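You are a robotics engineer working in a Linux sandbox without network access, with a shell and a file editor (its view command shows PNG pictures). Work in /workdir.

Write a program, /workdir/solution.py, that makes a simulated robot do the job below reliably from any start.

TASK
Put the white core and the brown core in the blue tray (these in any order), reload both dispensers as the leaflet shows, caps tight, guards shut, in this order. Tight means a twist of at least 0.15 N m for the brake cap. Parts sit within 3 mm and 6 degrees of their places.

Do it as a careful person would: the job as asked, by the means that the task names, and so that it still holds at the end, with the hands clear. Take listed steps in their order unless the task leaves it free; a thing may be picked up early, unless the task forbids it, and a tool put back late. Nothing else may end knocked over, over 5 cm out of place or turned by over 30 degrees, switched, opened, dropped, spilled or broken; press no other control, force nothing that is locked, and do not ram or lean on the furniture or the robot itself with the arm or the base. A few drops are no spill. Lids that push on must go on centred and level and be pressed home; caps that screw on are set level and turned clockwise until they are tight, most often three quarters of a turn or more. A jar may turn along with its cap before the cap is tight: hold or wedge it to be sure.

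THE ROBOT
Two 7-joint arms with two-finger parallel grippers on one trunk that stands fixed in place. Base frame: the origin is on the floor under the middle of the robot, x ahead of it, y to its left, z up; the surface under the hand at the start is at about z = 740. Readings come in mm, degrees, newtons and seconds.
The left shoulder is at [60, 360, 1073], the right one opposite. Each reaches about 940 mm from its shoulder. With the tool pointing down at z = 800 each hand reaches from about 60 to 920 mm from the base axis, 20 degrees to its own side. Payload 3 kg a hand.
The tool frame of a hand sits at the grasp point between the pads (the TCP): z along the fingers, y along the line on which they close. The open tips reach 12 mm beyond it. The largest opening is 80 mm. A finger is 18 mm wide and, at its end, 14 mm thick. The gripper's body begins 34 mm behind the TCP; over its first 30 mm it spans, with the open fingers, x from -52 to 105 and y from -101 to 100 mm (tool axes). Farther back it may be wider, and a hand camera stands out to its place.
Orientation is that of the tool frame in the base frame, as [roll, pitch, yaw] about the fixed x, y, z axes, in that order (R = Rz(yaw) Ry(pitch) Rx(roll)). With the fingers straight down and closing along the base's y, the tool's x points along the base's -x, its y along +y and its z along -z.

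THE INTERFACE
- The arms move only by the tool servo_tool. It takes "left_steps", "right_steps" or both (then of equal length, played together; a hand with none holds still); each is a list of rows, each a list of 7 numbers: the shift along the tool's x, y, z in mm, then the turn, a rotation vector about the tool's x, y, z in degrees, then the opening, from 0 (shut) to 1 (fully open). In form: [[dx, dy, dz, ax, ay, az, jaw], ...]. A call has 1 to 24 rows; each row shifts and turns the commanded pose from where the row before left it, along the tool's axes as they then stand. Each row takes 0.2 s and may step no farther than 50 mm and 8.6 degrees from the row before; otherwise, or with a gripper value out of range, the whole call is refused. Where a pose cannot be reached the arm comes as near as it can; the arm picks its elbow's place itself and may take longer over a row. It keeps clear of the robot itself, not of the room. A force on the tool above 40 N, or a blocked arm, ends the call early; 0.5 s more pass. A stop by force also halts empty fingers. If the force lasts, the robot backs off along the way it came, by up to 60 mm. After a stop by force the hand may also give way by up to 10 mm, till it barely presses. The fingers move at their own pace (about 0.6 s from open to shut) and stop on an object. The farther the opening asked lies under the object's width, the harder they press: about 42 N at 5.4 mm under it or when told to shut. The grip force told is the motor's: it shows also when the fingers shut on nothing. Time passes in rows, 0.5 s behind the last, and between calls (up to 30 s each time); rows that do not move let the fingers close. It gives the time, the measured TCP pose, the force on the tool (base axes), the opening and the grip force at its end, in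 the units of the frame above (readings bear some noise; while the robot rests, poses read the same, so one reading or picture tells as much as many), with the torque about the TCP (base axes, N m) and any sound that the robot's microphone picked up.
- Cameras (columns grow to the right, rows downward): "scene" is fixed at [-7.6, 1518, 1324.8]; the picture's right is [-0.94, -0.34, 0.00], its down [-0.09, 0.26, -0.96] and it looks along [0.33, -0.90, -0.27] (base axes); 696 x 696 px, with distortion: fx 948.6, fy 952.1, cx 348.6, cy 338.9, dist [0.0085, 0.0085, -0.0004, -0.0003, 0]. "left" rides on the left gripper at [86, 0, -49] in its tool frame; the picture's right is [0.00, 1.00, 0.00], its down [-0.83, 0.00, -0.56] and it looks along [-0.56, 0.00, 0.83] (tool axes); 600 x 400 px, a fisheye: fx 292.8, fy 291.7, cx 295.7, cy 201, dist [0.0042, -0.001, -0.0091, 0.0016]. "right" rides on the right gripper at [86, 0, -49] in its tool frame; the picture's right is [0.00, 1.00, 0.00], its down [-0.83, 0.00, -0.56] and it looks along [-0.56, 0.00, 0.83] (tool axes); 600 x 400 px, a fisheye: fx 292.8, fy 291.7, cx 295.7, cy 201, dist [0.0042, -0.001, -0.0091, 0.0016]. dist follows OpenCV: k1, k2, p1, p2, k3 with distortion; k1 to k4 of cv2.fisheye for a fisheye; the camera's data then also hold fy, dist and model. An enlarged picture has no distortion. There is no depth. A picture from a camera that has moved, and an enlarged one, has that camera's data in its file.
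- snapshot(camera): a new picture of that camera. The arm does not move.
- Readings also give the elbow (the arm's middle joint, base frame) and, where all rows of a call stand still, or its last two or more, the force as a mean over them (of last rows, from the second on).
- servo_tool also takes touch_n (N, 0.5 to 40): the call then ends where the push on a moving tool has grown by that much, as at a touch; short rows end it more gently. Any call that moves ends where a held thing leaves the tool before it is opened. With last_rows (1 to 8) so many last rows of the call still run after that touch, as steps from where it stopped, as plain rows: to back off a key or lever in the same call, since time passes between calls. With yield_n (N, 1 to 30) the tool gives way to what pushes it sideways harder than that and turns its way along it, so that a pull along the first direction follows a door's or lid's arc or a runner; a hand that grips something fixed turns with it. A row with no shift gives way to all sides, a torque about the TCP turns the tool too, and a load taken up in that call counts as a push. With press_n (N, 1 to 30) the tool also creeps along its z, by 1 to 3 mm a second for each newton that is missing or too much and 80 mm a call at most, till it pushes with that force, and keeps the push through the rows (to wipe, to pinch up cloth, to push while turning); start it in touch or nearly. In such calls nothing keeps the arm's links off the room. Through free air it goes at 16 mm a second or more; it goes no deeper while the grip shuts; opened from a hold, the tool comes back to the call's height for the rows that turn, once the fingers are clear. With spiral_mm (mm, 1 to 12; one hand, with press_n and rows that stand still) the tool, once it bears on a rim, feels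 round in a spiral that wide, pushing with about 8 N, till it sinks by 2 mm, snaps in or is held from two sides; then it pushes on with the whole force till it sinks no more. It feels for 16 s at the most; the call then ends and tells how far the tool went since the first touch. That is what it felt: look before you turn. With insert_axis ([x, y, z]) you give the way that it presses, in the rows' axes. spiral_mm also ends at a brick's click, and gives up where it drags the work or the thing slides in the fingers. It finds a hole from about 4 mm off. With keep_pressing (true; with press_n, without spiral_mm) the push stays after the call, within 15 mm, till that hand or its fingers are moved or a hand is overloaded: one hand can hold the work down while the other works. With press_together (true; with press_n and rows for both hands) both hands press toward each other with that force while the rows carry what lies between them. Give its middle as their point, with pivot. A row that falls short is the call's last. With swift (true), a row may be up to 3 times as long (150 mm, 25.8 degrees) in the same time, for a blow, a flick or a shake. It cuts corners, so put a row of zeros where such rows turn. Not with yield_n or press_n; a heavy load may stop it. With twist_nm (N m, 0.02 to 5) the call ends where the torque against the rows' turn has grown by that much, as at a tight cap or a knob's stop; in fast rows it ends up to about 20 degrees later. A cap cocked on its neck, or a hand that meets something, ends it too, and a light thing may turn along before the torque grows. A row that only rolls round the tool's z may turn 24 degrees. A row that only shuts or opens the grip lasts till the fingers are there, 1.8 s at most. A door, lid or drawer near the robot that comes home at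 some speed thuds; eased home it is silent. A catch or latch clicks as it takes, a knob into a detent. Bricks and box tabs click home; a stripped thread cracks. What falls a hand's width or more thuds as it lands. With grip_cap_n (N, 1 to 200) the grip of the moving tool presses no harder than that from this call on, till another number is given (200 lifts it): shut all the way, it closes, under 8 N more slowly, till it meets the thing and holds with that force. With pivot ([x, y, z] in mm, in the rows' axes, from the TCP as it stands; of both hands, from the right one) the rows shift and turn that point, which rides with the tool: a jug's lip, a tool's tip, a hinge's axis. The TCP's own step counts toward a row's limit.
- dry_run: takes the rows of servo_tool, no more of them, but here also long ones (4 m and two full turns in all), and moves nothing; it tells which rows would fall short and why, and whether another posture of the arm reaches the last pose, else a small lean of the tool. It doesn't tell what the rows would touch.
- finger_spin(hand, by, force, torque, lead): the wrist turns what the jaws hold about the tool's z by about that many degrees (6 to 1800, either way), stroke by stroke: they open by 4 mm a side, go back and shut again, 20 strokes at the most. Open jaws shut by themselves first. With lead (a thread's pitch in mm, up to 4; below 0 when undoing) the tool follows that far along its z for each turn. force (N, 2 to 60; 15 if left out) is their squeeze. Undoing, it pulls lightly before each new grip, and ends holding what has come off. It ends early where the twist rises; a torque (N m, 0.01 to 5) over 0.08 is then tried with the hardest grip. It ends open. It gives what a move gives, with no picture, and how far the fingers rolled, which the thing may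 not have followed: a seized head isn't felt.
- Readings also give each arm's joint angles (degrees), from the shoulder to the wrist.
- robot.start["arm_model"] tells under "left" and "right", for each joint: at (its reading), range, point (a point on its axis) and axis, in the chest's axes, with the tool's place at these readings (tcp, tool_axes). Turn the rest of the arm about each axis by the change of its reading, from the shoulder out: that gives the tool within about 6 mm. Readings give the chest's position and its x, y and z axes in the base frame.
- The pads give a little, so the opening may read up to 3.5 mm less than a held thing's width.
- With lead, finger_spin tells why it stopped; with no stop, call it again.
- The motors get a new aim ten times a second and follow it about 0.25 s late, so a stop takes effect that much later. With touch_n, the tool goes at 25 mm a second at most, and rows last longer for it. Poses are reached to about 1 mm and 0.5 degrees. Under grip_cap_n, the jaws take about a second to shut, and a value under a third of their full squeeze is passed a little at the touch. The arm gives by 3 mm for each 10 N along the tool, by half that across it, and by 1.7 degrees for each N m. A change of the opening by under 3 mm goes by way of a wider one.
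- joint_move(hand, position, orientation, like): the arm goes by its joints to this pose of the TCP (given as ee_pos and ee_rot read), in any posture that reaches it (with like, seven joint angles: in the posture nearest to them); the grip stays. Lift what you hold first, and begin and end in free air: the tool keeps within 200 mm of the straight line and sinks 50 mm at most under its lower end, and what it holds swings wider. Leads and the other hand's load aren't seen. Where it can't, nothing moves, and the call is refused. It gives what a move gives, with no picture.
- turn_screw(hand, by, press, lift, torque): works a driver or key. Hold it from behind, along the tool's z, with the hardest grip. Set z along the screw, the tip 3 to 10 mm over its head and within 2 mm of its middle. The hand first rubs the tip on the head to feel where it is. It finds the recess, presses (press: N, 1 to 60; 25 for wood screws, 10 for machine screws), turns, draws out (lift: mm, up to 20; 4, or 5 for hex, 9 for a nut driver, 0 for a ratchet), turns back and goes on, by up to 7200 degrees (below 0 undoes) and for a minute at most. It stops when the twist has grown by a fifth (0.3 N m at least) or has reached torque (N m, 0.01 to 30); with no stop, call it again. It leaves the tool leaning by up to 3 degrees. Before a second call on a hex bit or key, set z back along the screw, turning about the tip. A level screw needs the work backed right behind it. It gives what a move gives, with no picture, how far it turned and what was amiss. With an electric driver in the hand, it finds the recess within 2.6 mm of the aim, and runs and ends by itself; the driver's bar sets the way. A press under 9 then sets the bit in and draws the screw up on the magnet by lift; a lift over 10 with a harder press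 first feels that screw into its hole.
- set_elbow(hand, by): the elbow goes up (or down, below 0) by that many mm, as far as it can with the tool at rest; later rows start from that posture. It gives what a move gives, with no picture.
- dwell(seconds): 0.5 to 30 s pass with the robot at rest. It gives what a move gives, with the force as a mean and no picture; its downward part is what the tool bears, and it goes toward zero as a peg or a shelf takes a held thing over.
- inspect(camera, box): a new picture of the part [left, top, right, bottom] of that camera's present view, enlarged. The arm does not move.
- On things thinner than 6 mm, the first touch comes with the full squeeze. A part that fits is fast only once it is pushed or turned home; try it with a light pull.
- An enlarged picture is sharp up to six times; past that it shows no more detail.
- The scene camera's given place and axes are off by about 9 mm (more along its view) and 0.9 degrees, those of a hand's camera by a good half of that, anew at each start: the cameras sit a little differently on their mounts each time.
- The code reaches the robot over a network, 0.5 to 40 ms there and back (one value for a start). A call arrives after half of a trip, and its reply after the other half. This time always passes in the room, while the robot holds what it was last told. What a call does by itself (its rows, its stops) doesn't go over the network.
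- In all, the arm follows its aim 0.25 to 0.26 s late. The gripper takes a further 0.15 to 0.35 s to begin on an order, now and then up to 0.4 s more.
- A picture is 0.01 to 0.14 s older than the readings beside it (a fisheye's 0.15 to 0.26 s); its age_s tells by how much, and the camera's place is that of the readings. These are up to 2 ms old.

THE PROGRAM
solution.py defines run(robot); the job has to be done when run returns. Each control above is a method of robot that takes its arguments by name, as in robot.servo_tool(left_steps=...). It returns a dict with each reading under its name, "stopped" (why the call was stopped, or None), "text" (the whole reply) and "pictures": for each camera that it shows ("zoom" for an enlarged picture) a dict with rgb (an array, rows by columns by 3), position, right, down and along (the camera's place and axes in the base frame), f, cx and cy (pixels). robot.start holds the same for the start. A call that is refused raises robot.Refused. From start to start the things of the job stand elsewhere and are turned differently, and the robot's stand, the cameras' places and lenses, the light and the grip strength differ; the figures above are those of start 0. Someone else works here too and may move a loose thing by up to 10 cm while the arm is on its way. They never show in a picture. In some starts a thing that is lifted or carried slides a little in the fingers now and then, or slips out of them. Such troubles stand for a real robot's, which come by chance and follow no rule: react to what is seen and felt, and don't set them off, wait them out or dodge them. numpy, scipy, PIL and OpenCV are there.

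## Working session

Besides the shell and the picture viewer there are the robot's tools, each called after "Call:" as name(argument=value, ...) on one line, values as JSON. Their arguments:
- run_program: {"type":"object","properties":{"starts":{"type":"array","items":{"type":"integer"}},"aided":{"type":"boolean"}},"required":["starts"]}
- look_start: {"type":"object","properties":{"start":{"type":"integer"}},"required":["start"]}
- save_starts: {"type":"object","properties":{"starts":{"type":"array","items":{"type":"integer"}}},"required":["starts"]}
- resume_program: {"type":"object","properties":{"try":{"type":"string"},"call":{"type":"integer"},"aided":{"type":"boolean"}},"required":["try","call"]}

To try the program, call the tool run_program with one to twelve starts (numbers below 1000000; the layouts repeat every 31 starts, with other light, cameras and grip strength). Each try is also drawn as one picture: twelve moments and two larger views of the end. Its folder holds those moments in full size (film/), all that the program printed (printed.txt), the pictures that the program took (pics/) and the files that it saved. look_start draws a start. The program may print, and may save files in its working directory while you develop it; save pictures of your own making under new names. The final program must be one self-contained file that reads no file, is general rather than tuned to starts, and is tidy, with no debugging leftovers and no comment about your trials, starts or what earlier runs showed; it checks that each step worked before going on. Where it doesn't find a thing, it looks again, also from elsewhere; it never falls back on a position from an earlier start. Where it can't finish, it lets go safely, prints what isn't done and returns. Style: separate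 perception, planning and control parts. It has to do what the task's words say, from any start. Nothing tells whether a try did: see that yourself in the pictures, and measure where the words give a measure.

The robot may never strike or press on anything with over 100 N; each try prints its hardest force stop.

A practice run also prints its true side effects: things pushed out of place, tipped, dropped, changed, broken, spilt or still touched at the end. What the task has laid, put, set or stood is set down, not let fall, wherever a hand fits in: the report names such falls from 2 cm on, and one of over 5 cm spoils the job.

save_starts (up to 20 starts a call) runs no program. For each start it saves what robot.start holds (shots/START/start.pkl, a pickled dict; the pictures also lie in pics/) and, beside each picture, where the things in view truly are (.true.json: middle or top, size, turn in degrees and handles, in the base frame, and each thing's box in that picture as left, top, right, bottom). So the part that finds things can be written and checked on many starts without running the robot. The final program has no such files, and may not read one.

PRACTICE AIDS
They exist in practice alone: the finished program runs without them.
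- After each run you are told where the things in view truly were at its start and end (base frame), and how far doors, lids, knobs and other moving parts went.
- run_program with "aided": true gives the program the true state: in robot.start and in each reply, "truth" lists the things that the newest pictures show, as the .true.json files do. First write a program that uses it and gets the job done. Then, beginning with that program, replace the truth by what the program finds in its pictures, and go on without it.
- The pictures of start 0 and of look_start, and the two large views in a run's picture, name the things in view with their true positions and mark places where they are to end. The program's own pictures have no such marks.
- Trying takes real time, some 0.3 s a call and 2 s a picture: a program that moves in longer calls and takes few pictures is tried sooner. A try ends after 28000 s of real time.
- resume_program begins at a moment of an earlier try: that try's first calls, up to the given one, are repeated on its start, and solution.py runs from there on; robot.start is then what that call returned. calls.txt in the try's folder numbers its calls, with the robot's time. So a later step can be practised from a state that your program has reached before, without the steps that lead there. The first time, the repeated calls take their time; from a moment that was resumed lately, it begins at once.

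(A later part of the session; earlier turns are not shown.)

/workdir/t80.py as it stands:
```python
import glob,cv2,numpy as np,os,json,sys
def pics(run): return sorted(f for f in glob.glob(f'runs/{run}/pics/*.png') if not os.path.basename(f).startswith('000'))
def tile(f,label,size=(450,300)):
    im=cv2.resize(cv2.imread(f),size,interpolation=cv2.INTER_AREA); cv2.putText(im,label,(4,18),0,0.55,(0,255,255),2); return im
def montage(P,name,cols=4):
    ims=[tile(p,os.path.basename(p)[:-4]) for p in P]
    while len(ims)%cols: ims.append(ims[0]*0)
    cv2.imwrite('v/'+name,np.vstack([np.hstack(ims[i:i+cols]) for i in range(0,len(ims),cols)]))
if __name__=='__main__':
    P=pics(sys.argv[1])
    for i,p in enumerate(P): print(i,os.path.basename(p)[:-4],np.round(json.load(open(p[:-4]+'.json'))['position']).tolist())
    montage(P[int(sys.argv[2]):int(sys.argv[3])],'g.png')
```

Call:
run_program(starts=[207,216,210,211,188,189,201,206,209,192,197,198])

```text
start 207: the program ran to its end; ended at 1094 s after 502 calls; force stops 0; side effects: none; picture: runs/050_start207/film.png
truly, at the start (base frame, mm): white core middle [616.0, 224.0, 770.0], turned 117.0 degrees; scrap tray top [891.0, -408.0, 744.0], turned -70.0 degrees; brown core middle [663.0, -420.0, 770.0], turned -122.0 degrees; orange hand dispenser middle [661.0, 229.0, 770.0], turned -83.0 degrees; pressure roller middle [801.0, 78.0, 770.0], turned -51.0 degrees; yellow refill roll middle [654.0, -100.0, 757.0], turned 90.0 degrees; teal hand dispenser middle [687.0, -382.0, 770.0], turned -32.0 degrees; pressure roller middle [565.0, -142.0, 758.0], turned -103.0 degrees; red refill roll middle [606.0, 60.0, 757.0], turned 96.0 degrees; brake cap middle [790.0, 385.0, 751.0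], turned 20.0 degrees; brake cap middle [902.0, 259.0, 751.0], turned 79.0 degrees; orange hand dispenser guard middle [721.0, 154.0, 770.0], turned to 70.0 degrees (shut 14.0, open 70.0); teal hand dispenser guard middle [784.0, -382.0, 770.0], turned to 70.0 degrees (shut 14.0, open 70.0)
truly, at the end (base frame, mm): white core middle [904.0, -454.0, 762.0], turned 87.0 degrees; scrap tray top [891.0, -408.0, 744.0], turned -70.0 degrees; brown core middle [874.0, -363.0, 762.0], turned -25.0 degrees; orange hand dispenser middle [838.0, 105.0, 782.0], turned -91.0 degrees; pressure roller middle [880.0, -81.0, 781.0], turned -44.0 degrees; yellow refill roll middle [793.0, 106.0, 781.0], turned -116.0 degrees; teal hand dispenser middle [838.0, -84.0, 782.0], turned -91.0 degrees; pressure roller middle [879.0, 108.0, 781.0], turned -127.0 degrees; red refill roll middle [793.0, -84.0, 781.0], turned -79.0 degrees; brake cap middle [793.0, 106.0, 810.0], turned 141.0 degrees; brake cap middle [793.0, -84.0, 810.0], turned 32.0 degrees
truly, parts that move: orange hand dispenser guard turns from 14 (shut) to 70 (open) degrees: 70 at the start, 8 to 70.5 on the way, 8 at the end; teal hand dispenser guard turns from 14 (shut) to 70 (open) degrees: 70 at the start, 5.5 to 74.6 on the way, 5.5 at the end
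Working on: the first core into the tray
Working on: the second core into the tray
Working on: the teal dispenser into its nest
Working on: the orange dispenser into its nest
Working on: a roller onto the teal dispenser
Working on: a roller onto the orange dispenser
Working on: the red roll onto the teal dispenser
Working on: the yellow roll onto the orange dispenser
Working on: a cap onto the teal dispenser
Trouble: the fingers did not shut on it
Working on: the cap of the teal dispenser tight
Working on: a cap onto the orange dispenser
Trouble: it slipped out of the fingers
Working on: the cap of the orange dispenser tight
Working on: the guard of the teal dispenser shut
Working on: the guard of the orange dispenser shut
All done.

start 216: the program ran to its end; ended at 923 s after 445 calls; force stops 0; side effects: none; picture: runs/050_start216/film.png
truly, at the start (base frame, mm): white core middle [550.0, 357.0, 770.0], turned -49.0 degrees; scrap tray top [791.0, -415.0, 744.0], turned -85.0 degrees; brown core middle [500.0, -305.0, 770.0], turned 180.0 degrees; orange hand dispenser middle [508.0, 341.0, 770.0], turned 111.0 degrees; pressure roller middle [571.0, -232.0, 754.0], turned -85.0 degrees; yellow refill roll middle [497.0, -54.0, 757.0], turned 94.0 degrees; teal hand dispenser middle [545.0, -305.0, 770.0], turned -90.0 degrees; pressure roller middle [561.0, -385.0, 758.0], turned -155.0 degrees; red refill roll middle [504.0, 134.0, 757.0], turned -140.0 degrees; brake cap middle [688.0, 286.0, 751.0], turned -117.0 degrees; brake cap middle [919.0, 267.0, 751.0], turned 13.0 degrees; teal hand dispenser guard middle [596.0, -387.0, 770.0], turned to 70.0 degrees (shut 14.0, open 70.0); orange hand dispenser guard middle [431.0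, 400.0, 770.0], turned to 70.0 degrees (shut 14.0, open 70.0); blue tray middle [791.0, -415.0, 755.0], turned -85.0 degrees; leaflet middle [894.0, -30.0, 873.0], turned -90.0 degrees
truly, at the end (base frame, mm): white core middle [797.0, -462.0, 762.0], turned 156.0 degrees; scrap tray top [791.0, -415.0, 744.0], turned -85.0 degrees; brown core middle [787.0, -367.0, 762.0], turned 162.0 degrees; orange hand dispenser middle [688.0, 104.0, 782.0], turned -90.0 degrees; pressure roller middle [729.0, -82.0, 781.0], turned -179.0 degrees; yellow refill roll middle [643.0, 104.0, 781.0], turned -82.0 degrees; teal hand dispenser middle [687.0, -86.0, 782.0], turned -90.0 degrees; pressure roller middle [730.0, 107.0, 781.0], turned -66.0 degrees; red refill roll middle [643.0, -86.0, 781.0], turned 23.0 degrees; brake cap middle [642.0, -85.0, 810.0], turned -128.0 degrees; brake cap middle [643.0, 104.0, 810.0], turned 13.0 degrees; end stop middle [635.0, -710.0, 773.0], turned -90.0 degrees
truly, parts that move: teal hand dispenser guard turns from 14 (shut) to 70 (open) degrees: 70 at the start, 5.6 to 70.2 on the way, 5.6 at the end; orange hand dispenser guard turns from 14 (shut) to 70 (open) degrees: 70 at the start, 5.9 to 77.7 on the way, 5.9 at the end; door lever turns from 0 (shut) to 40 (open) degrees: -0 at the start, -0 to -0 on the way, -0 at the end
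Working on: the first core into the tray
Working on: the second core into the tray
Working on: the teal dispenser into its nest
Working on: the orange dispenser into its nest
Working on: a roller onto the teal dispenser
Working on: a roller onto the orange dispenser
Working on: the red roll onto the teal dispenser
Working on: the yellow roll onto the orange dispenser
Working on: a cap onto the teal dispenser
Working on: the cap of the teal dispenser tight
Working on: a cap onto the orange dispenser
Working on: the cap of the orange dispenser tight
Working on: the guard of the teal dispenser shut
Working on: the guard of the orange dispenser shut
All done.

start 210: the program ran to its end; ended at 881 s after 440 calls; force stops 0; side effects: none; picture: runs/050_start210/film.png
truly, at the start (base frame, mm): white core middle [593.0, 357.0, 770.0], turned 179.0 degrees; scrap tray top [698.0, -364.0, 744.0], turned -89.0 degrees; brown core middle [563.0, -349.0, 770.0], turned -2.0 degrees; orange hand dispenser middle [609.0, 399.0, 770.0], turned -21.0 degrees; pressure roller middle [696.0, -150.0, 770.0], turned -121.0 degrees; yellow refill roll middle [494.0, -54.0, 757.0], turned 87.0 degrees; teal hand dispenser middle [518.0, -348.0, 770.0], turned 88.0 degrees; pressure roller middle [542.0, 50.0, 758.0], turned -155.0 degrees; red refill roll middle [500.0, 189.0, 757.0], turned -47.0 degrees; brake cap middle [803.0, 431.0, 751.0], turned -97.0 degrees; brake cap middle [762.0, 315.0, 751.0], turned 80.0 degrees; teal hand dispenser guard middle [469.0, -264.0, 770.0], turned to 70.0 degrees (shut 14.0, open 70.0); blue tray middle [698.0, -364.0, 755.0], turned -89.0 degrees; orange hand dispenser guard middle [704.0, 417.0, 770.0],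 turned to 70.0 degrees (shut 14.0, open 70.0)
truly, at the end (base frame, mm): white core middle [697.0, -316.0, 762.0], turned 147.0 degrees; scrap tray top [698.0, -364.0, 744.0], turned -89.0 degrees; brown core middle [698.0, -412.0, 762.0], turned -29.0 degrees; orange hand dispenser middle [688.0, 155.0, 782.0], turned -90.0 degrees; pressure roller middle [730.0, -31.0, 781.0], turned -15.0 degrees; yellow refill roll middle [643.0, 156.0, 781.0], turned 135.0 degrees; teal hand dispenser middle [688.0, -35.0, 782.0], turned -90.0 degrees; pressure roller middle [729.0, 159.0, 781.0], turned 143.0 degrees; red refill roll middle [642.0, -35.0, 781.0], turned -64.0 degrees; brake cap middle [643.0, 155.0, 810.0], turned -107.0 degrees; brake cap middle [643.0, -35.0, 810.0], turned 71.0 degrees; end stop middle [635.0, -660.0, 773.0], turned -90.0 degrees; steel roller middle [510.0, -800.0, 763.0], turned 0.0 degrees; blue tray middle [698.0, -364.0, 755.0], turned -89.0 degrees
truly, parts that move: teal hand dispenser guard turns from 14 (shut) to 70 (open) degrees: 70 at the start, 5.2 to 70 on the way, 5.2 at the end; orange hand dispenser guard turns from 14 (shut) to 70 (open) degrees: 70 at the start, 6.6 to 71.1 on the way, 6.6 at the end; light switch rocker turns from -7 (shut) to 7 (open) degrees: 7 at the start, 7 to 7 on the way, 7 at the end
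Working on: the first core into the tray
Working on: the second core into the tray
Working on: the teal dispenser into its nest
Working on: the orange dispenser into its nest
Working on: a roller onto the teal dispenser
Working on: a roller onto the orange dispenser
Working on: the red roll onto the teal dispenser
Working on: the yellow roll onto the orange dispenser
Working on: a cap onto the teal dispenser
Working on: the cap of the teal dispenser tight
Working on: a cap onto the orange dispenser
Working on: the cap of the orange dispenser tight
Working on: the guard of the teal dispenser shut
Working on: the guard of the orange dispenser shut
All done.

start 211: the program ran to its end; ended at 907 s after 468 calls; force stops 0; side effects: none; picture: runs/050_start211/film.png
truly, at the start (base frame, mm): white core middle [607.0, 428.0, 770.0], turned -101.0 degrees; scrap tray top [853.0, -287.0, 744.0], turned -72.0 degrees; brown core middle [576.0, -213.0, 770.0], turned 0.0 degrees; orange hand dispenser middle [568.0, 452.0, 770.0], turned 59.0 degrees; pressure roller middle [787.0, 74.0, 770.0], turned -49.0 degrees; yellow refill roll middle [527.0, 24.0, 757.0], turned 89.0 degrees; teal hand dispenser middle [531.0, -213.0, 770.0], turned 90.0 degrees; pressure roller middle [743.0, 104.0, 770.0], turned 7.0 degrees; red refill roll middle [542.0, 181.0, 757.0], turned -108.0 degrees; brake cap middle [926.0, 462.0, 751.0], turned -176.0 degrees; brake cap middle [787.0, 382.0, 751.0], turned -24.0 degrees; orange hand dispenser guard middle [567.0, 548.0, 770.0], turned to 70.0 degrees (shut 14.0, open 70.0); teal hand dispenser guard middle [481.0, -131.0, 770.0], turned to 70.0 degrees (shut 14.0, open 70.0); blue tray middle [853.0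, -287.0, 755.0], turned -72.0 degrees
truly, at the end (base frame, mm): white core middle [836.0, -242.0, 762.0], turned 114.0 degrees; scrap tray top [853.0, -287.0, 744.0], turned -72.0 degrees; brown core middle [866.0, -333.0, 762.0], turned 54.0 degrees; orange hand dispenser middle [738.0, 205.0, 782.0], turned -90.0 degrees; pressure roller middle [779.0, 18.0, 781.0], turned -111.0 degrees; yellow refill roll middle [693.0, 204.0, 781.0], turned -98.0 degrees; teal hand dispenser middle [738.0, 15.0, 782.0], turned -91.0 degrees; pressure roller middle [779.0, 208.0, 781.0], turned -46.0 degrees; red refill roll middle [693.0, 15.0, 781.0], turned 70.0 degrees; brake cap middle [693.0, 205.0, 810.0], turned -174.0 degrees; brake cap middle [693.0, 16.0, 810.0], turned -34.0 degrees; steel roller middle [560.0, -750.0, 763.0], turned 0.0 degrees; end stop middle [685.0, -610.0, 773.0], turned -90.0 degrees; steel roller middle [610.0, -750.0, 763.0], turned 0.0 degrees
truly, parts that move: orange hand dispenser guard turns from 14 (shut) to 70 (open) degrees: 70 at the start, 5.9 to 74.9 on the way, 5.9 at the end; teal hand dispenser guard turns from 14 (shut) to 70 (open) degrees: 70 at the start, 5.5 to 70.1 on the way, 5.5 at the end; light switch rocker turns from -7 (shut) to 7 (open) degrees: 7 at the start, 7 to 7 on the way, 7 at the end; door lever turns from 0 (shut) to 40 (open) degrees: -0 at the start, -0 to -0 on the way, -0 at the end
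Working on: the first core into the tray
Working on: the second core into the tray
Working on: the teal dispenser into its nest
Working on: the orange dispenser into its nest
Working on: a roller onto the teal dispenser
Working on: a roller onto the orange dispenser
Working on: the red roll onto the teal dispenser
Working on: the yellow roll onto the orange dispenser
Working on: a cap onto the teal dispenser
Working on: the cap of the teal dispenser tight
Working on: a cap onto the orange dispenser
Working on: the cap of the orange dispenser tight
Working on: the guard of the teal dispenser shut
Working on: the guard of the orange dispenser shut
All done.

start 188: the program ran to its end; ended at 917 s after 453 calls; force stops 0; side effects: none; picture: runs/050_start188/film.png
truly, at the start (base frame, mm): white core middle [573.0, 408.0, 770.0], turned 104.0 degrees; scrap tray top [787.0, -392.0, 744.0], turned -118.0 degrees; brown core middle [613.0, -416.0, 770.0], turned -83.0 degrees; orange hand dispenser middle [617.0, 404.0, 770.0], turned -96.0 degrees; pressure roller middle [670.0, -213.0, 758.0], turned 159.0 degrees; yellow refill roll middle [595.0, -48.0, 757.0], turned 88.0 degrees; teal hand dispenser middle [607.0, -371.0, 770.0], turned 7.0 degrees; pressure roller middle [804.0, -171.0, 770.0], turned 178.0 degrees; red refill roll middle [597.0, 170.0, 757.0], turned 116.0 degrees; brake cap middle [835.0, 390.0, 751.0], turned 160.0 degrees; brake cap middle [807.0, 258.0, 751.0], turned -49.0 degrees; teal hand dispenser guard middle [682.0, -310.0, 770.0], turned to 70.0 degrees (shut 14.0, open 70.0); orange hand dispenser guard middle [660.0, 317.0, 770.0], turned to 70.0 degrees (shut 14.0, open 70.0); blue tray middle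 [787.0, -392.0, 755.0], turned -118.0 degrees
truly, at the end (base frame, mm): white core middle [809.0, -350.0, 762.0], turned -107.0 degrees; scrap tray top [787.0, -392.0, 744.0], turned -118.0 degrees; brown core middle [764.0, -435.0, 762.0], turned 123.0 degrees; orange hand dispenser middle [788.0, 105.0, 782.0], turned -91.0 degrees; pressure roller middle [830.0, 108.0, 781.0], turned 139.0 degrees; yellow refill roll middle [743.0, 104.0, 781.0], turned 83.0 degrees; teal hand dispenser middle [788.0, -85.0, 782.0], turned -91.0 degrees; pressure roller middle [829.0, -82.0, 781.0], turned -100.0 degrees; red refill roll middle [742.0, -85.0, 781.0], turned 79.0 degrees; brake cap middle [743.0, 105.0, 810.0], turned 150.0 degrees; brake cap middle [743.0, -85.0, 810.0], turned -106.0 degrees
truly, parts that move: teal hand dispenser guard turns from 14 (shut) to 70 (open) degrees: 70 at the start, 5.9 to 70 on the way, 5.9 at the end; orange hand dispenser guard turns from 14 (shut) to 70 (open) degrees: 70 at the start, 7.3 to 70.3 on the way, 7.3 at the end; light switch rocker turns from -7 (shut) to 7 (open) degrees: 7 at the start, 7 to 7 on the way, 7 at the end
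Working on: the first core into the tray
Working on: the second core into the tray
Working on: the teal dispenser into its nest
Working on: the orange dispenser into its nest
Working on: a roller onto the teal dispenser
Working on: a roller onto the orange dispenser
Working on: the red roll onto the teal dispenser
Working on: the yellow roll onto the orange dispenser
Working on: a cap onto the teal dispenser
Working on: the cap of the teal dispenser tight
Working on: a cap onto the orange dispenser
Working on: the cap of the orange dispenser tight
Working on: the guard of the teal dispenser shut
Working on: the guard of the orange dispenser shut
All done.

start 189: the program ran to its end; ended at 984 s after 490 calls; force stops 0; side effects: none; picture: runs/050_start189/film.png
truly, at the start (base frame, mm): white core middle [598.0, 315.0, 770.0], turned 120.0 degrees; scrap tray top [862.0, -380.0, 744.0], turned -89.0 degrees; brown core middle [676.0, -357.0, 770.0], turned 88.0 degrees; orange hand dispenser middle [642.0, 323.0, 770.0], turned -80.0 degrees; pressure roller middle [576.0, -385.0, 758.0], turned 90.0 degrees; yellow refill roll middle [578.0, -43.0, 757.0], turned 39.0 degrees; teal hand dispenser middle [674.0, -402.0, 770.0], turned 178.0 degrees; pressure roller middle [798.0, -176.0, 770.0], turned -152.0 degrees; red refill roll middle [550.0, 154.0, 757.0], turned -148.0 degrees; brake cap middle [856.0, 406.0, 751.0], turned -140.0 degrees; brake cap middle [848.0, 269.0, 751.0], turned -22.0 degrees; orange hand dispenser guard middle [707.0, 252.0, 770.0], turned to 70.0 degrees (shut 14.0, open 70.0); teal hand dispenser guard middle [590.0, -450.0, 770.0], turned to 70.0 degrees (shut 14.0, open 70.0)
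truly, at the end (base frame, mm): white core middle [860.0, -427.0, 762.0], turned 63.0 degrees; scrap tray top [862.0, -380.0, 744.0], turned -89.0 degrees; brown core middle [861.0, -332.0, 762.0], turned 150.0 degrees; orange hand dispenser middle [788.0, 104.0, 782.0], turned -91.0 degrees; pressure roller middle [830.0, 108.0, 781.0], turned 174.0 degrees; yellow refill roll middle [743.0, 104.0, 781.0], turned -147.0 degrees; teal hand dispenser middle [788.0, -85.0, 782.0], turned -91.0 degrees; pressure roller middle [829.0, -81.0, 781.0], turned -73.0 degrees; red refill roll middle [743.0, -84.0, 781.0], turned 150.0 degrees; brake cap middle [743.0, 105.0, 810.0], turned -149.0 degrees; brake cap middle [743.0, -84.0, 810.0], turned -63.0 degrees
truly, parts that move: orange hand dispenser guard turns from 14 (shut) to 70 (open) degrees: 70 at the start, 7.1 to 70.5 on the way, 7.1 at the end; teal hand dispenser guard turns from 14 (shut) to 70 (open) degrees: 70 at the start, 5.2 to 70.3 on the way, 5.2 at the end; light switch rocker turns from -7 (shut) to 7 (open) degrees: 7 at the start, 7 to 7 on the way, 7 at the end; door lever turns from 0 (shut) to 40 (open) degrees: -0 at the start, -0 to -0 on the way, -0 at the end
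Working on: the first core into the tray
Working on: the second core into the tray
Working on: the teal dispenser into its nest
Working on: the orange dispenser into its nest
Working on: a roller onto the teal dispenser
Working on: a roller onto the orange dispenser
Working on: the red roll onto the teal dispenser
Working on: the yellow roll onto the orange dispenser
Working on: a cap onto the teal dispenser
Working on: the cap of the teal dispenser tight
Working on: a cap onto the orange dispenser
Working on: the cap of the orange dispenser tight
Working on: the guard of the teal dispenser shut
Working on: the guard of the orange dispenser shut
All done.

start 201: the program ran to its end; ended at 990 s after 515 calls; force stops 0; side effects: none; picture: runs/050_start201/film.png
truly, at the start (base frame, mm): white core middle [624.0, 323.0, 770.0], turned -152.0 degrees; scrap tray top [823.0, -398.0, 744.0], turned -80.0 degrees; brown core middle [576.0, -359.0, 770.0], turned -170.0 degrees; orange hand dispenser middle [618.0, 368.0, 770.0], turned 8.0 degrees; pressure roller middle [749.0, 47.0, 770.0], turned 116.0 degrees; yellow refill roll middle [533.0, -96.0, 757.0], turned 43.0 degrees; teal hand dispenser middle [620.0, -351.0, 770.0], turned -80.0 degrees; pressure roller middle [762.0, -125.0, 770.0], turned -130.0 degrees; red refill roll middle [545.0, 113.0, 757.0], turned 81.0 degrees; brake cap middle [861.0, 417.0, 751.0], turned -38.0 degrees; brake cap middle [825.0, 262.0, 751.0], turned -170.0 degrees; orange hand dispenser guard middle [693.0, 430.0, 770.0], turned to 70.0 degrees (shut 14.0, open 70.0); teal hand dispenser guard middle [685.0, -422.0, 770.0], turned to 70.0 degrees (shut 14.0, open 70.0)
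truly, at the end (base frame, mm): white core middle [815.0, -351.0, 762.0], turned 69.0 degrees; scrap tray top [823.0, -398.0, 744.0], turned -80.0 degrees; brown core middle [830.0, -445.0, 762.0], turned -155.0 degrees; orange hand dispenser middle [739.0, 104.0, 782.0], turned -91.0 degrees; pressure roller middle [781.0, -82.0, 781.0], turned -122.0 degrees; yellow refill roll middle [694.0, 105.0, 781.0], turned -129.0 degrees; teal hand dispenser middle [739.0, -85.0, 782.0], turned -91.0 degrees; pressure roller middle [781.0, 108.0, 781.0], turned 171.0 degrees; red refill roll middle [694.0, -85.0, 781.0], turned 61.0 degrees; brake cap middle [694.0, 105.0, 810.0], turned -44.0 degrees; brake cap middle [694.0, -85.0, 810.0], turned -180.0 degrees
truly, parts that move: orange hand dispenser guard turns from 14 (shut) to 70 (open) degrees: 70 at the start, 8.5 to 72.3 on the way, 8.5 at the end; teal hand dispenser guard turns from 14 (shut) to 70 (open) degrees: 70 at the start, 5.9 to 70.1 on the way, 5.9 at the end; light switch rocker turns from -7 (shut) to 7 (open) degrees: 7 at the start, 7 to 7 on the way, 7 at the end
Working on: the first core into the tray
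Working on: the second core into the tray
Working on: the teal dispenser into its nest
Working on: the orange dispenser into its nest
Working on: a roller onto the teal dispenser
Working on: a roller onto the orange dispenser
Working on: the red roll onto the teal dispenser
Working on: the yellow roll onto the orange dispenser
Working on: a cap onto the teal dispenser
Working on: the cap of the teal dispenser tight
Working on: a cap onto the orange dispenser
Trouble: things are not where they were
Working on: the cap of the orange dispenser tight
Working on: the guard of the teal dispenser shut
Working on: the guard of the orange dispenser shut
All done.

start 206: the program ran to its end; ended at 905 s after 456 calls; force stops 0; side effects: none; picture: runs/050_start206/film.png
truly, at the start (base frame, mm): white core middle [694.0, 310.0, 770.0], turned -143.0 degrees; scrap tray top [786.0, -338.0, 744.0], turned -93.0 degrees; brown core middle [609.0, -409.0, 770.0], turned -56.0 degrees; orange hand dispenser middle [681.0, 353.0, 770.0], turned 17.0 degrees; pressure roller middle [721.0, 20.0, 770.0], turned 173.0 degrees; yellow refill roll middle [540.0, -40.0, 757.0], turned 87.0 degrees; teal hand dispenser middle [584.0, -372.0, 770.0], turned 34.0 degrees; pressure roller middle [524.0, -144.0, 772.0], turned 176.0 degrees; red refill roll middle [531.0, 140.0, 757.0], turned -52.0 degrees; brake cap middle [921.0, 324.0, 751.0], turned -82.0 degrees; brake cap middle [531.0, 437.0, 751.0], turned -43.0 degrees; orange hand dispenser guard middle [745.0, 425.0, 770.0], turned to 70.0 degrees (shut 14.0, open 70.0); teal hand dispenser guard middle [624.0, -284.0, 770.0], turned to 70.0 degrees (shut 14.0, open 70.0); blue tray middle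 [786.0, -338.0, 755.0], turned -93.0 degrees
truly, at the end (base frame, mm): white core middle [790.0, -290.0, 762.0], turned 70.0 degrees; scrap tray top [786.0, -338.0, 744.0], turned -93.0 degrees; brown core middle [785.0, -386.0, 762.0], turned 147.0 degrees; orange hand dispenser middle [738.0, 155.0, 782.0], turned -91.0 degrees; pressure roller middle [779.0, -32.0, 781.0], turned 178.0 degrees; yellow refill roll middle [693.0, 155.0, 781.0], turned -99.0 degrees; teal hand dispenser middle [737.0, -35.0, 782.0], turned -91.0 degrees; pressure roller middle [780.0, 158.0, 781.0], turned -149.0 degrees; red refill roll middle [692.0, -34.0, 781.0], turned -63.0 degrees; brake cap middle [692.0, -34.0, 810.0], turned -93.0 degrees; brake cap middle [693.0, 156.0, 810.0], turned -54.0 degrees; end stop middle [685.0, -660.0, 773.0], turned -90.0 degrees
truly, parts that move: orange hand dispenser guard turns from 14 (shut) to 70 (open) degrees: 70 at the start, 6.8 to 74.7 on the way, 6.8 at the end; teal hand dispenser guard turns from 14 (shut) to 70 (open) degrees: 70 at the start, 4.9 to 70.1 on the way, 4.9 at the end; light switch rocker turns from -7 (shut) to 7 (open) degrees: 7 at the start, 7 to 7 on the way, 7 at the end
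Working on: the first core into the tray
Working on: the second core into the tray
Working on: the teal dispenser into its nest
Working on: the orange dispenser into its nest
Working on: a roller onto the teal dispenser
Working on: a roller onto the orange dispenser
Working on: the red roll onto the teal dispenser
Working on: the yellow roll onto the orange dispenser
Working on: a cap onto the teal dispenser
Working on: the cap of the teal dispenser tight
Working on: a cap onto the orange dispenser
Working on: the cap of the orange dispenser tight
Working on: the guard of the teal dispenser shut
Working on: the guard of the orange dispenser shut
All done.

start 209: the program ran to its end; ended at 841 s after 429 calls; force stops 0; side effects: none; picture: runs/050_start209/film.png
truly, at the start (base frame, mm): white core middle [515.0, 344.0, 770.0], turned -159.0 degrees; scrap tray top [758.0, -381.0, 744.0], turned -88.0 degrees; brown core middle [489.0, -319.0, 770.0], turned 179.0 degrees; orange hand dispenser middle [514.0, 389.0, 770.0], turned 1.0 degrees; pressure roller middle [676.0, -71.0, 770.0], turned -79.0 degrees; yellow refill roll middle [467.0, -123.0, 757.0], turned -54.0 degrees; teal hand dispenser middle [534.0, -320.0, 770.0], turned -91.0 degrees; pressure roller middle [478.0, -400.0, 758.0], turned 99.0 degrees; red refill roll middle [520.0, 159.0, 757.0], turned 139.0 degrees; brake cap middle [839.0, 389.0, 751.0], turned -122.0 degrees; brake cap middle [703.0, 272.0, 751.0], turned 77.0 degrees; orange hand dispenser guard middle [595.0, 442.0, 770.0], turned to 70.0 degrees (shut 14.0, open 70.0); teal hand dispenser guard middle [584.0, -402.0, 770.0], turned to 70.0 degrees (shut 14.0, open 70.0); blue tray middle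 [758.0, -381.0, 755.0], turned -88.0 degrees
truly, at the end (base frame, mm): white core middle [758.0, -430.0, 762.0], turned 137.0 degrees; scrap tray top [758.0, -381.0, 744.0], turned -88.0 degrees; brown core middle [756.0, -333.0, 762.0], turned 146.0 degrees; orange hand dispenser middle [687.0, 105.0, 782.0], turned -90.0 degrees; pressure roller middle [729.0, -82.0, 781.0], turned 7.0 degrees; yellow refill roll middle [642.0, 106.0, 781.0], turned 125.0 degrees; teal hand dispenser middle [688.0, -86.0, 782.0], turned -91.0 degrees; pressure roller middle [729.0, 109.0, 781.0], turned 105.0 degrees; red refill roll middle [642.0, -86.0, 781.0], turned 121.0 degrees; brake cap middle [642.0, 106.0, 810.0], turned -134.0 degrees; brake cap middle [643.0, -85.0, 810.0], turned 63.0 degrees; end stop middle [635.0, -710.0, 773.0], turned -90.0 degrees
truly, parts that move: orange hand dispenser guard turns from 14 (shut) to 70 (open) degrees: 70 at the start, 4.8 to 72.3 on the way, 4.8 at the end; teal hand dispenser guard turns from 14 (shut) to 70 (open) degrees: 70 at the start, 6.9 to 70.4 on the way, 6.9 at the end; door lever turns from 0 (shut) to 40 (open) degrees: -0 at the start, -0 to -0 on the way, -0 at the end
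Working on: the first core into the tray
Working on: the second core into the tray
Working on: the teal dispenser into its nest
Working on: the orange dispenser into its nest
Working on: a roller onto the teal dispenser
Working on: a roller onto the orange dispenser
Working on: the red roll onto the teal dispenser
Working on: the yellow roll onto the orange dispenser
Working on: a cap onto the teal dispenser
Working on: the cap of the teal dispenser tight
Working on: a cap onto the orange dispenser
Working on: the cap of the orange dispenser tight
Working on: the guard of the teal dispenser shut
Working on: the guard of the orange dispenser shut
All done.

start 192: the program ran to its end; ended at 947 s after 482 calls; force stops 0; side effects: none; picture: runs/050_start192/film.png
truly, at the start (base frame, mm): white core middle [536.0, 433.0, 770.0], turned 95.0 degrees; scrap tray top [811.0, -334.0, 744.0], turned -105.0 degrees; brown core middle [556.0, -314.0, 770.0], turned 119.0 degrees; orange hand dispenser middle [579.0, 422.0, 770.0], turned -105.0 degrees; pressure roller middle [638.0, -50.0, 770.0], turned 149.0 degrees; yellow refill roll middle [520.0, -57.0, 757.0], turned 85.0 degrees; teal hand dispenser middle [578.0, -353.0, 770.0], turned -151.0 degrees; pressure roller middle [705.0, 85.0, 770.0], turned 168.0 degrees; red refill roll middle [504.0, 105.0, 757.0], turned 130.0 degrees; brake cap middle [818.0, 427.0, 751.0], turned 106.0 degrees; brake cap middle [491.0, 288.0, 751.0], turned -178.0 degrees; orange hand dispenser guard middle [608.0, 329.0, 770.0], turned to 70.0 degrees (shut 14.0, open 70.0); teal hand dispenser guard middle [532.0, -438.0, 770.0], turned to 70.0 degrees (shut 14.0, open 70.0); blue tray middle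 [811.0, -334.0, 755.0], turned -105.0 degrees
truly, at the end (base frame, mm): white core middle [798.0, -380.0, 762.0], turned -23.0 degrees; scrap tray top [811.0, -334.0, 744.0], turned -105.0 degrees; brown core middle [823.0, -288.0, 762.0], turned -46.0 degrees; orange hand dispenser middle [688.0, 155.0, 782.0], turned -90.0 degrees; pressure roller middle [729.0, -31.0, 781.0], turned -104.0 degrees; yellow refill roll middle [643.0, 154.0, 781.0], turned -89.0 degrees; teal hand dispenser middle [687.0, -35.0, 782.0], turned -91.0 degrees; pressure roller middle [730.0, 159.0, 781.0], turned 106.0 degrees; red refill roll middle [642.0, -34.0, 781.0], turned -68.0 degrees; brake cap middle [643.0, 155.0, 810.0], turned 98.0 degrees; brake cap middle [642.0, -34.0, 810.0], turned 172.0 degrees; end stop middle [635.0, -660.0, 773.0], turned -90.0 degrees; steel roller middle [510.0, -800.0, 763.0], turned 0.0 degrees
truly, parts that move: orange hand dispenser guard turns from 14 (shut) to 70 (open) degrees: 70 at the start, 5.6 to 70.1 on the way, 5.6 at the end; teal hand dispenser guard turns from 14 (shut) to 70 (open) degrees: 70 at the start, 5.4 to 70.3 on the way, 5.4 at the end; door lever turns from 0 (shut) to 40 (open) degrees: -0 at the start, -0 to -0 on the way, -0 at the end
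Working on: the first core into the tray
Working on: the second core into the tray
Working on: the teal dispenser into its nest
Working on: the orange dispenser into its nest
Working on: a roller onto the teal dispenser
Working on: a roller onto the orange dispenser
Working on: the red roll onto the teal dispenser
Working on: the yellow roll onto the orange dispenser
Working on: a cap onto the teal dispenser
Working on: the cap of the teal dispenser tight
Working on: a cap onto the orange dispenser
Working on: the cap of the orange dispenser tight
Working on: the guard of the teal dispenser shut
Working on: the guard of the orange dispenser shut
All done.

start 197: the program ran to its end; ended at 923 s after 458 calls; force stops 0; side effects: none; picture: runs/050_start197/film.png
truly, at the start (base frame, mm): white core middle [599.0, 381.0, 770.0], turned 21.0 degrees; scrap tray top [783.0, -399.0, 744.0], turned -93.0 degrees; brown core middle [543.0, -368.0, 770.0], turned 167.0 degrees; orange hand dispenser middle [600.0, 336.0, 770.0], turned -179.0 degrees; pressure roller middle [755.0, -9.0, 770.0], turned -86.0 degrees; yellow refill roll middle [460.0, -89.0, 757.0], turned 160.0 degrees; teal hand dispenser middle [587.0, -378.0, 770.0], turned -103.0 degrees; pressure roller middle [721.0, -43.0, 770.0], turned 95.0 degrees; red refill roll middle [502.0, 85.0, 757.0], turned -153.0 degrees; brake cap middle [806.0, 277.0, 751.0], turned 139.0 degrees; brake cap middle [483.0, 375.0, 751.0], turned -87.0 degrees; orange hand dispenser guard middle [519.0, 283.0, 770.0], turned to 70.0 degrees (shut 14.0, open 70.0); teal hand dispenser guard middle [618.0, -470.0, 770.0], turned to 70.0 degrees (shut 14.0, open 70.0); leaflet middle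 [897.0, -18.0, 873.0], turned -90.0 degrees; blue tray middle [783.0, -399.0, 755.0], turned -93.0 degrees
truly, at the end (base frame, mm): white core middle [786.0, -353.0, 762.0], turned 36.0 degrees; scrap tray top [783.0, -399.0, 744.0], turned -93.0 degrees; brown core middle [781.0, -446.0, 762.0], turned 153.0 degrees; orange hand dispenser middle [688.0, 104.0, 782.0], turned -90.0 degrees; pressure roller middle [729.0, 108.0, 781.0], turned -147.0 degrees; yellow refill roll middle [643.0, 104.0, 781.0], turned -16.0 degrees; teal hand dispenser middle [688.0, -86.0, 782.0], turned -90.0 degrees; pressure roller middle [730.0, -82.0, 781.0], turned 11.0 degrees; red refill roll middle [643.0, -85.0, 781.0], turned -153.0 degrees; brake cap middle [643.0, -85.0, 810.0], turned 128.0 degrees; brake cap middle [643.0, 104.0, 810.0], turned -96.0 degrees; end stop middle [635.0, -710.0, 773.0], turned -90.0 degrees
truly, parts that move: orange hand dispenser guard turns from 14 (shut) to 70 (open) degrees: 70 at the start, 6.9 to 80.3 on the way, 6.9 at the end; teal hand dispenser guard turns from 14 (shut) to 70 (open) degrees: 70 at the start, 6.4 to 70.4 on the way, 6.4 at the end
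Working on: the first core into the tray
Working on: the second core into the tray
Working on: the teal dispenser into its nest
Working on: the orange dispenser into its nest
Working on: a roller onto the teal dispenser
Working on: a roller onto the orange dispenser
Working on: the red roll onto the teal dispenser
Working on: the yellow roll onto the orange dispenser
Working on: a cap onto the teal dispenser
Working on: the cap of the teal dispenser tight
Working on: a cap onto the orange dispenser
Working on: the cap of the orange dispenser tight
Working on: the guard of the teal dispenser shut
Working on: the guard of the orange dispenser shut
All done.

start 198: the program ran to its end; ended at 939 s after 469 calls; force stops 0; side effects: none; picture: runs/050_start198/film.png
truly, at the start (base frame, mm): white core middle [538.0, 416.0, 770.0], turned 120.0 degrees; scrap tray top [812.0, -282.0, 744.0], turned -78.0 degrees; brown core middle [578.0, -253.0, 770.0], turned 154.0 degrees; orange hand dispenser middle [583.0, 424.0, 770.0], turned -80.0 degrees; pressure roller middle [734.0, 53.0, 770.0], turned -33.0 degrees; yellow refill roll middle [568.0, 31.0, 757.0], turned -94.0 degrees; teal hand dispenser middle [618.0, -273.0, 770.0], turned -116.0 degrees; pressure roller middle [787.0, -47.0, 770.0], turned -102.0 degrees; red refill roll middle [541.0, 240.0, 757.0], turned 60.0 degrees; brake cap middle [893.0, 494.0, 751.0], turned 166.0 degrees; brake cap middle [779.0, 409.0, 751.0], turned 92.0 degrees; orange hand dispenser guard middle [647.0, 352.0, 770.0], turned to 70.0 degrees (shut 14.0, open 70.0); teal hand dispenser guard middle [628.0, -369.0, 770.0], turned to 70.0 degrees (shut 14.0, open 70.0); blue tray middle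 [812.0, -282.0, 755.0], turned -78.0 degrees
truly, at the end (base frame, mm): white core middle [822.0, -329.0, 762.0], turned 7.0 degrees; scrap tray top [812.0, -282.0, 744.0], turned -78.0 degrees; brown core middle [802.0, -235.0, 762.0], turned -20.0 degrees; orange hand dispenser middle [737.0, 205.0, 782.0], turned -91.0 degrees; pressure roller middle [779.0, 209.0, 781.0], turned -90.0 degrees; yellow refill roll middle [693.0, 205.0, 781.0], turned 80.0 degrees; teal hand dispenser middle [738.0, 16.0, 782.0], turned -90.0 degrees; pressure roller middle [780.0, 20.0, 781.0], turned -170.0 degrees; red refill roll middle [693.0, 16.0, 781.0], turned -145.0 degrees; brake cap middle [692.0, 206.0, 810.0], turned 163.0 degrees; brake cap middle [693.0, 16.0, 810.0], turned 81.0 degrees; end stop middle [685.0, -610.0, 773.0], turned -90.0 degrees; steel roller middle [560.0, -750.0, 763.0], turned 0.0 degrees; steel roller middle [610.0, -750.0, 763.0], turned 0.0 degrees
truly, parts that move: orange hand dispenser guard turns from 14 (shut) to 70 (open) degrees: 70 at the start, 5.9 to 70.7 on the way, 5.9 at the end; teal hand dispenser guard turns from 14 (shut) to 70 (open) degrees: 70 at the start, 5.2 to 70.6 on the way, 5.2 at the end; light switch rocker turns from -7 (shut) to 7 (open) degrees: 7 at the start, 7 to 7 on the way, 7 at the end
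Working on: the first core into the tray
Working on: the second core into the tray
Working on: the teal dispenser into its nest
Working on: the orange dispenser into its nest
Working on: a roller onto the teal dispenser
Working on: a roller onto the orange dispenser
Working on: the red roll onto the teal dispenser
Working on: the yellow roll onto the orange dispenser
Working on: a cap onto the teal dispenser
Working on: the cap of the teal dispenser tight
Working on: a cap onto the orange dispenser
Working on: the cap of the orange dispenser tight
Working on: the guard of the teal dispenser shut
Working on: the guard of the orange dispenser shut
All done.
```

```bash
cd /workdir; cmp solution.py runs/050_start198/solution.py && echo "same as last batch"; cat src/*.py | cmp - solution.py && echo "clean build"; cp solution.py solution_050.py; awk 'length>120' solution.py | wc -l; grep -n "open(\|pickle\|truth\|imwrite\|np.load\|np.save\|time.sleep\|_log" solution.py; grep -n "print(" solution.py; sed -n 1,32p solution.py; python t80.py 050_start207 0 1 | tail -32
```

```text
same as last batch
clean build
0
2182:                print(f"Working on: {step.name}")
2188:            print(f"Trouble: {met}")
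2201:        print("All done.")
2203:        print(f"Stopped: {trouble}. Not done:", "; ".join(s.name for s in steps if not s.done()) or "the whole job")
"""Reload two hand tape dispensers as the leaflet shows.

Parts of this file: geometry and part models, perception, planning, control, skills, the job.
Lengths are in mm and angles in degrees; a pose is a 4 x 4 matrix in the base frame.
"""
from collections import Counter
from contextlib import suppress
from functools import lru_cache, partial
from itertools import combinations, product
from types import SimpleNamespace as Plan

import cv2
import numpy as np
from scipy.optimize import least_squares
from scipy.spatial.transform import Rotation

# ======================================================================== geometry

UP = np.array([0.0, 0.0, 1.0])


class Trouble(Exception):
    """A step did not work out; it may be tried again."""


class Dropped(Trouble):
    """The thing in the hand has left it."""


class Lost(Exception):
    """There is no use in trying again."""

38 256_right [713.0, -89.0, 936.0]
39 267_right [725.0, -100.0, 968.0]
40 273_left [722.0, -20.0, 859.0]
41 282_left [713.0, 112.0, 936.0]
42 293_left [723.0, 103.0, 971.0]
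43 296_left [806.0, 270.0, 824.0]
44 306_left [950.0, 267.0, 1048.0]
45 310_left [812.0, 369.0, 1012.0]
46 313_left [780.0, 177.0, 1011.0]
47 316_left [782.0, 316.0, 833.0]
48 325_left [694.0, -32.0, 927.0]
49 329_left [834.0, -88.0, 1053.0]
50 334_left [752.0, 58.0, 1001.0]
51 337_left [669.0, -73.0, 999.0]
52 356_left [697.0, -23.0, 983.0]
53 361_right [756.0, -163.0, 905.0]
54 411_left [751.0, 317.0, 890.0]
55 421_left [830.0, 413.0, 1046.0]
56 424_left [753.0, 417.0, 1046.0]
57 427_left [763.0, 340.0, 1046.0]
58 430_left [751.0, 318.0, 889.0]
59 440_left [821.0, 111.0, 970.0]
60 451_left [847.0, 112.0, 1001.0]
61 454_left [756.0, 182.0, 906.0]
62 504_right [737.0, -127.0, 1007.0]
63 507_right [729.0, -17.0, 1023.0]
64 510_right [776.0, -197.0, 1022.0]
65 513_right [878.0, -101.0, 1047.0]
66 523_right [887.0, -131.0, 1030.0]
67 528_left [724.0, 56.0, 1002.0]
68 540_left [722.0, 56.0, 1001.0]
69 552_left [724.0, 57.0, 1003.0]
```

View /workdir/runs/050_start207/film.png

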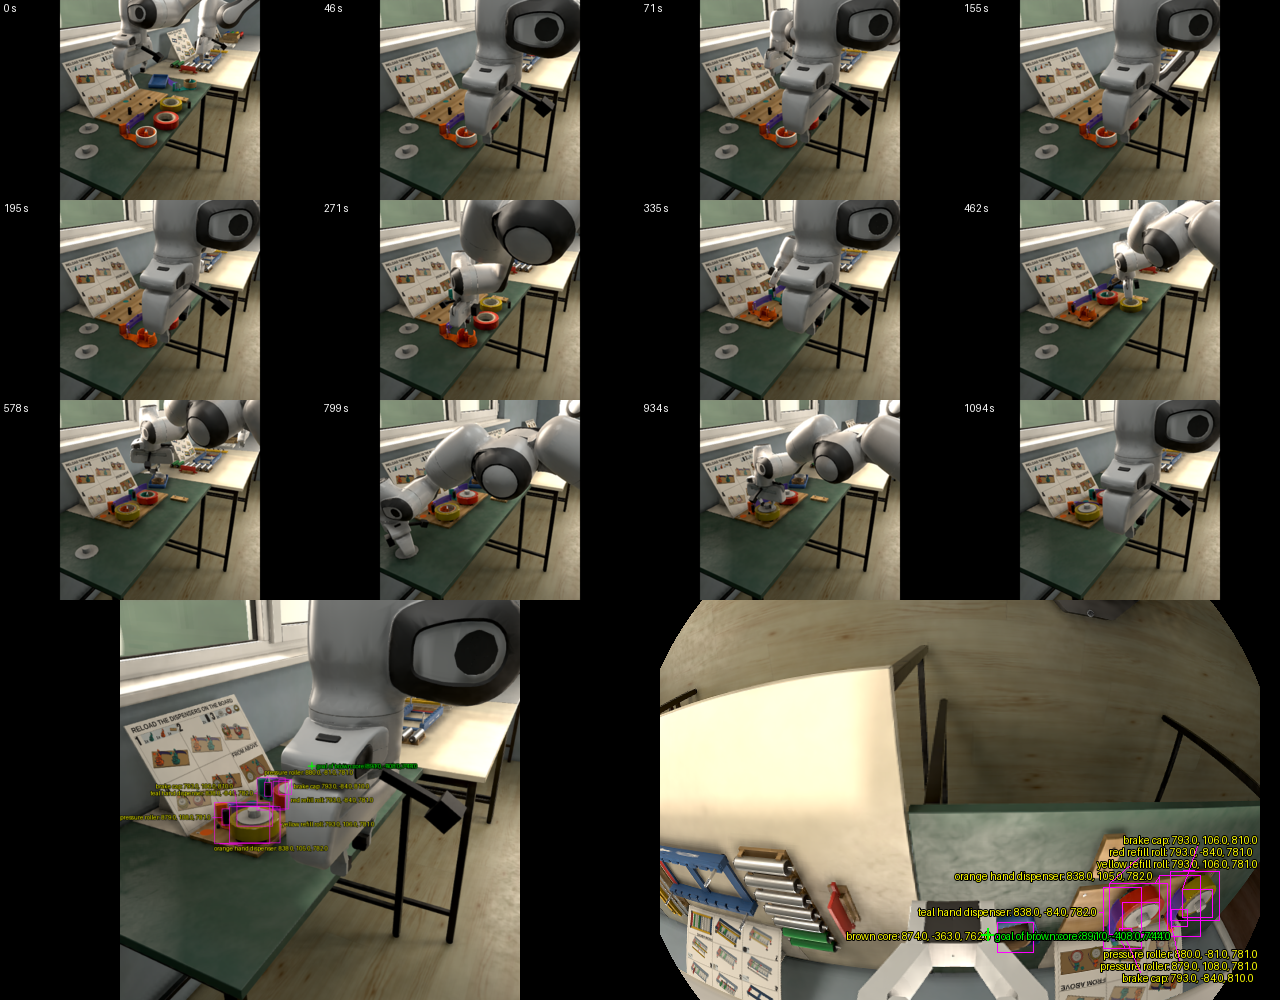

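```bash
cd /workdir && cmp solution.py solution_050.py && echo "same as tested" && python3 -m py_compile solution.py && echo compiles && wc -l solution.py && grep -nE "open\(|pickle|truth|imwrite|np\.load|np\.save" solution.py | head; ls -d runs/050_* ; for d in runs/050_*; do echo "== $d"; grep -iE "slip|miss|not where|again|not done|isn't" $d/printed.txt | head -5; done
```

```text
same as tested
compiles
2206 solution.py
runs/050_start188
runs/050_start189
runs/050_start192
runs/050_start197
runs/050_start198
runs/050_start201
runs/050_start206
runs/050_start207
runs/050_start209
runs/050_start210
runs/050_start211
runs/050_start216
== runs/050_start188
== runs/050_start189
== runs/050_start192
== runs/050_start197
== runs/050_start198
== runs/050_start201
Trouble: things are not where they were
== runs/050_start206
== runs/050_start207
Trouble: it slipped out of the fingers
== runs/050_start209
== runs/050_start210
== runs/050_start211
== runs/050_start216
```

```bash
cd /workdir && grep -H "Trouble" runs/050_*/printed.txt; echo; cat runs/050_start207/printed.txt | head -40; ls runs/050_start207
```

```text
runs/050_start201/printed.txt:Trouble: things are not where they were
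runs/050_start207/printed.txt:Trouble: the fingers did not shut on it
runs/050_start207/printed.txt:Trouble: it slipped out of the fingers

Working on: the first core into the tray
Working on: the second core into the tray
Working on: the teal dispenser into its nest
Working on: the orange dispenser into its nest
Working on: a roller onto the teal dispenser
Working on: a roller onto the orange dispenser
Working on: the red roll onto the teal dispenser
Working on: the yellow roll onto the orange dispenser
Working on: a cap onto the teal dispenser
Trouble: the fingers did not shut on it
Working on: the cap of the teal dispenser tight
Working on: a cap onto the orange dispenser
Trouble: it slipped out of the fingers
Working on: the cap of the orange dispenser tight
Working on: the guard of the teal dispenser shut
Working on: the guard of the orange dispenser shut
All done.
calls.txt
film
film.png
pics
printed.txt
solution.py
```

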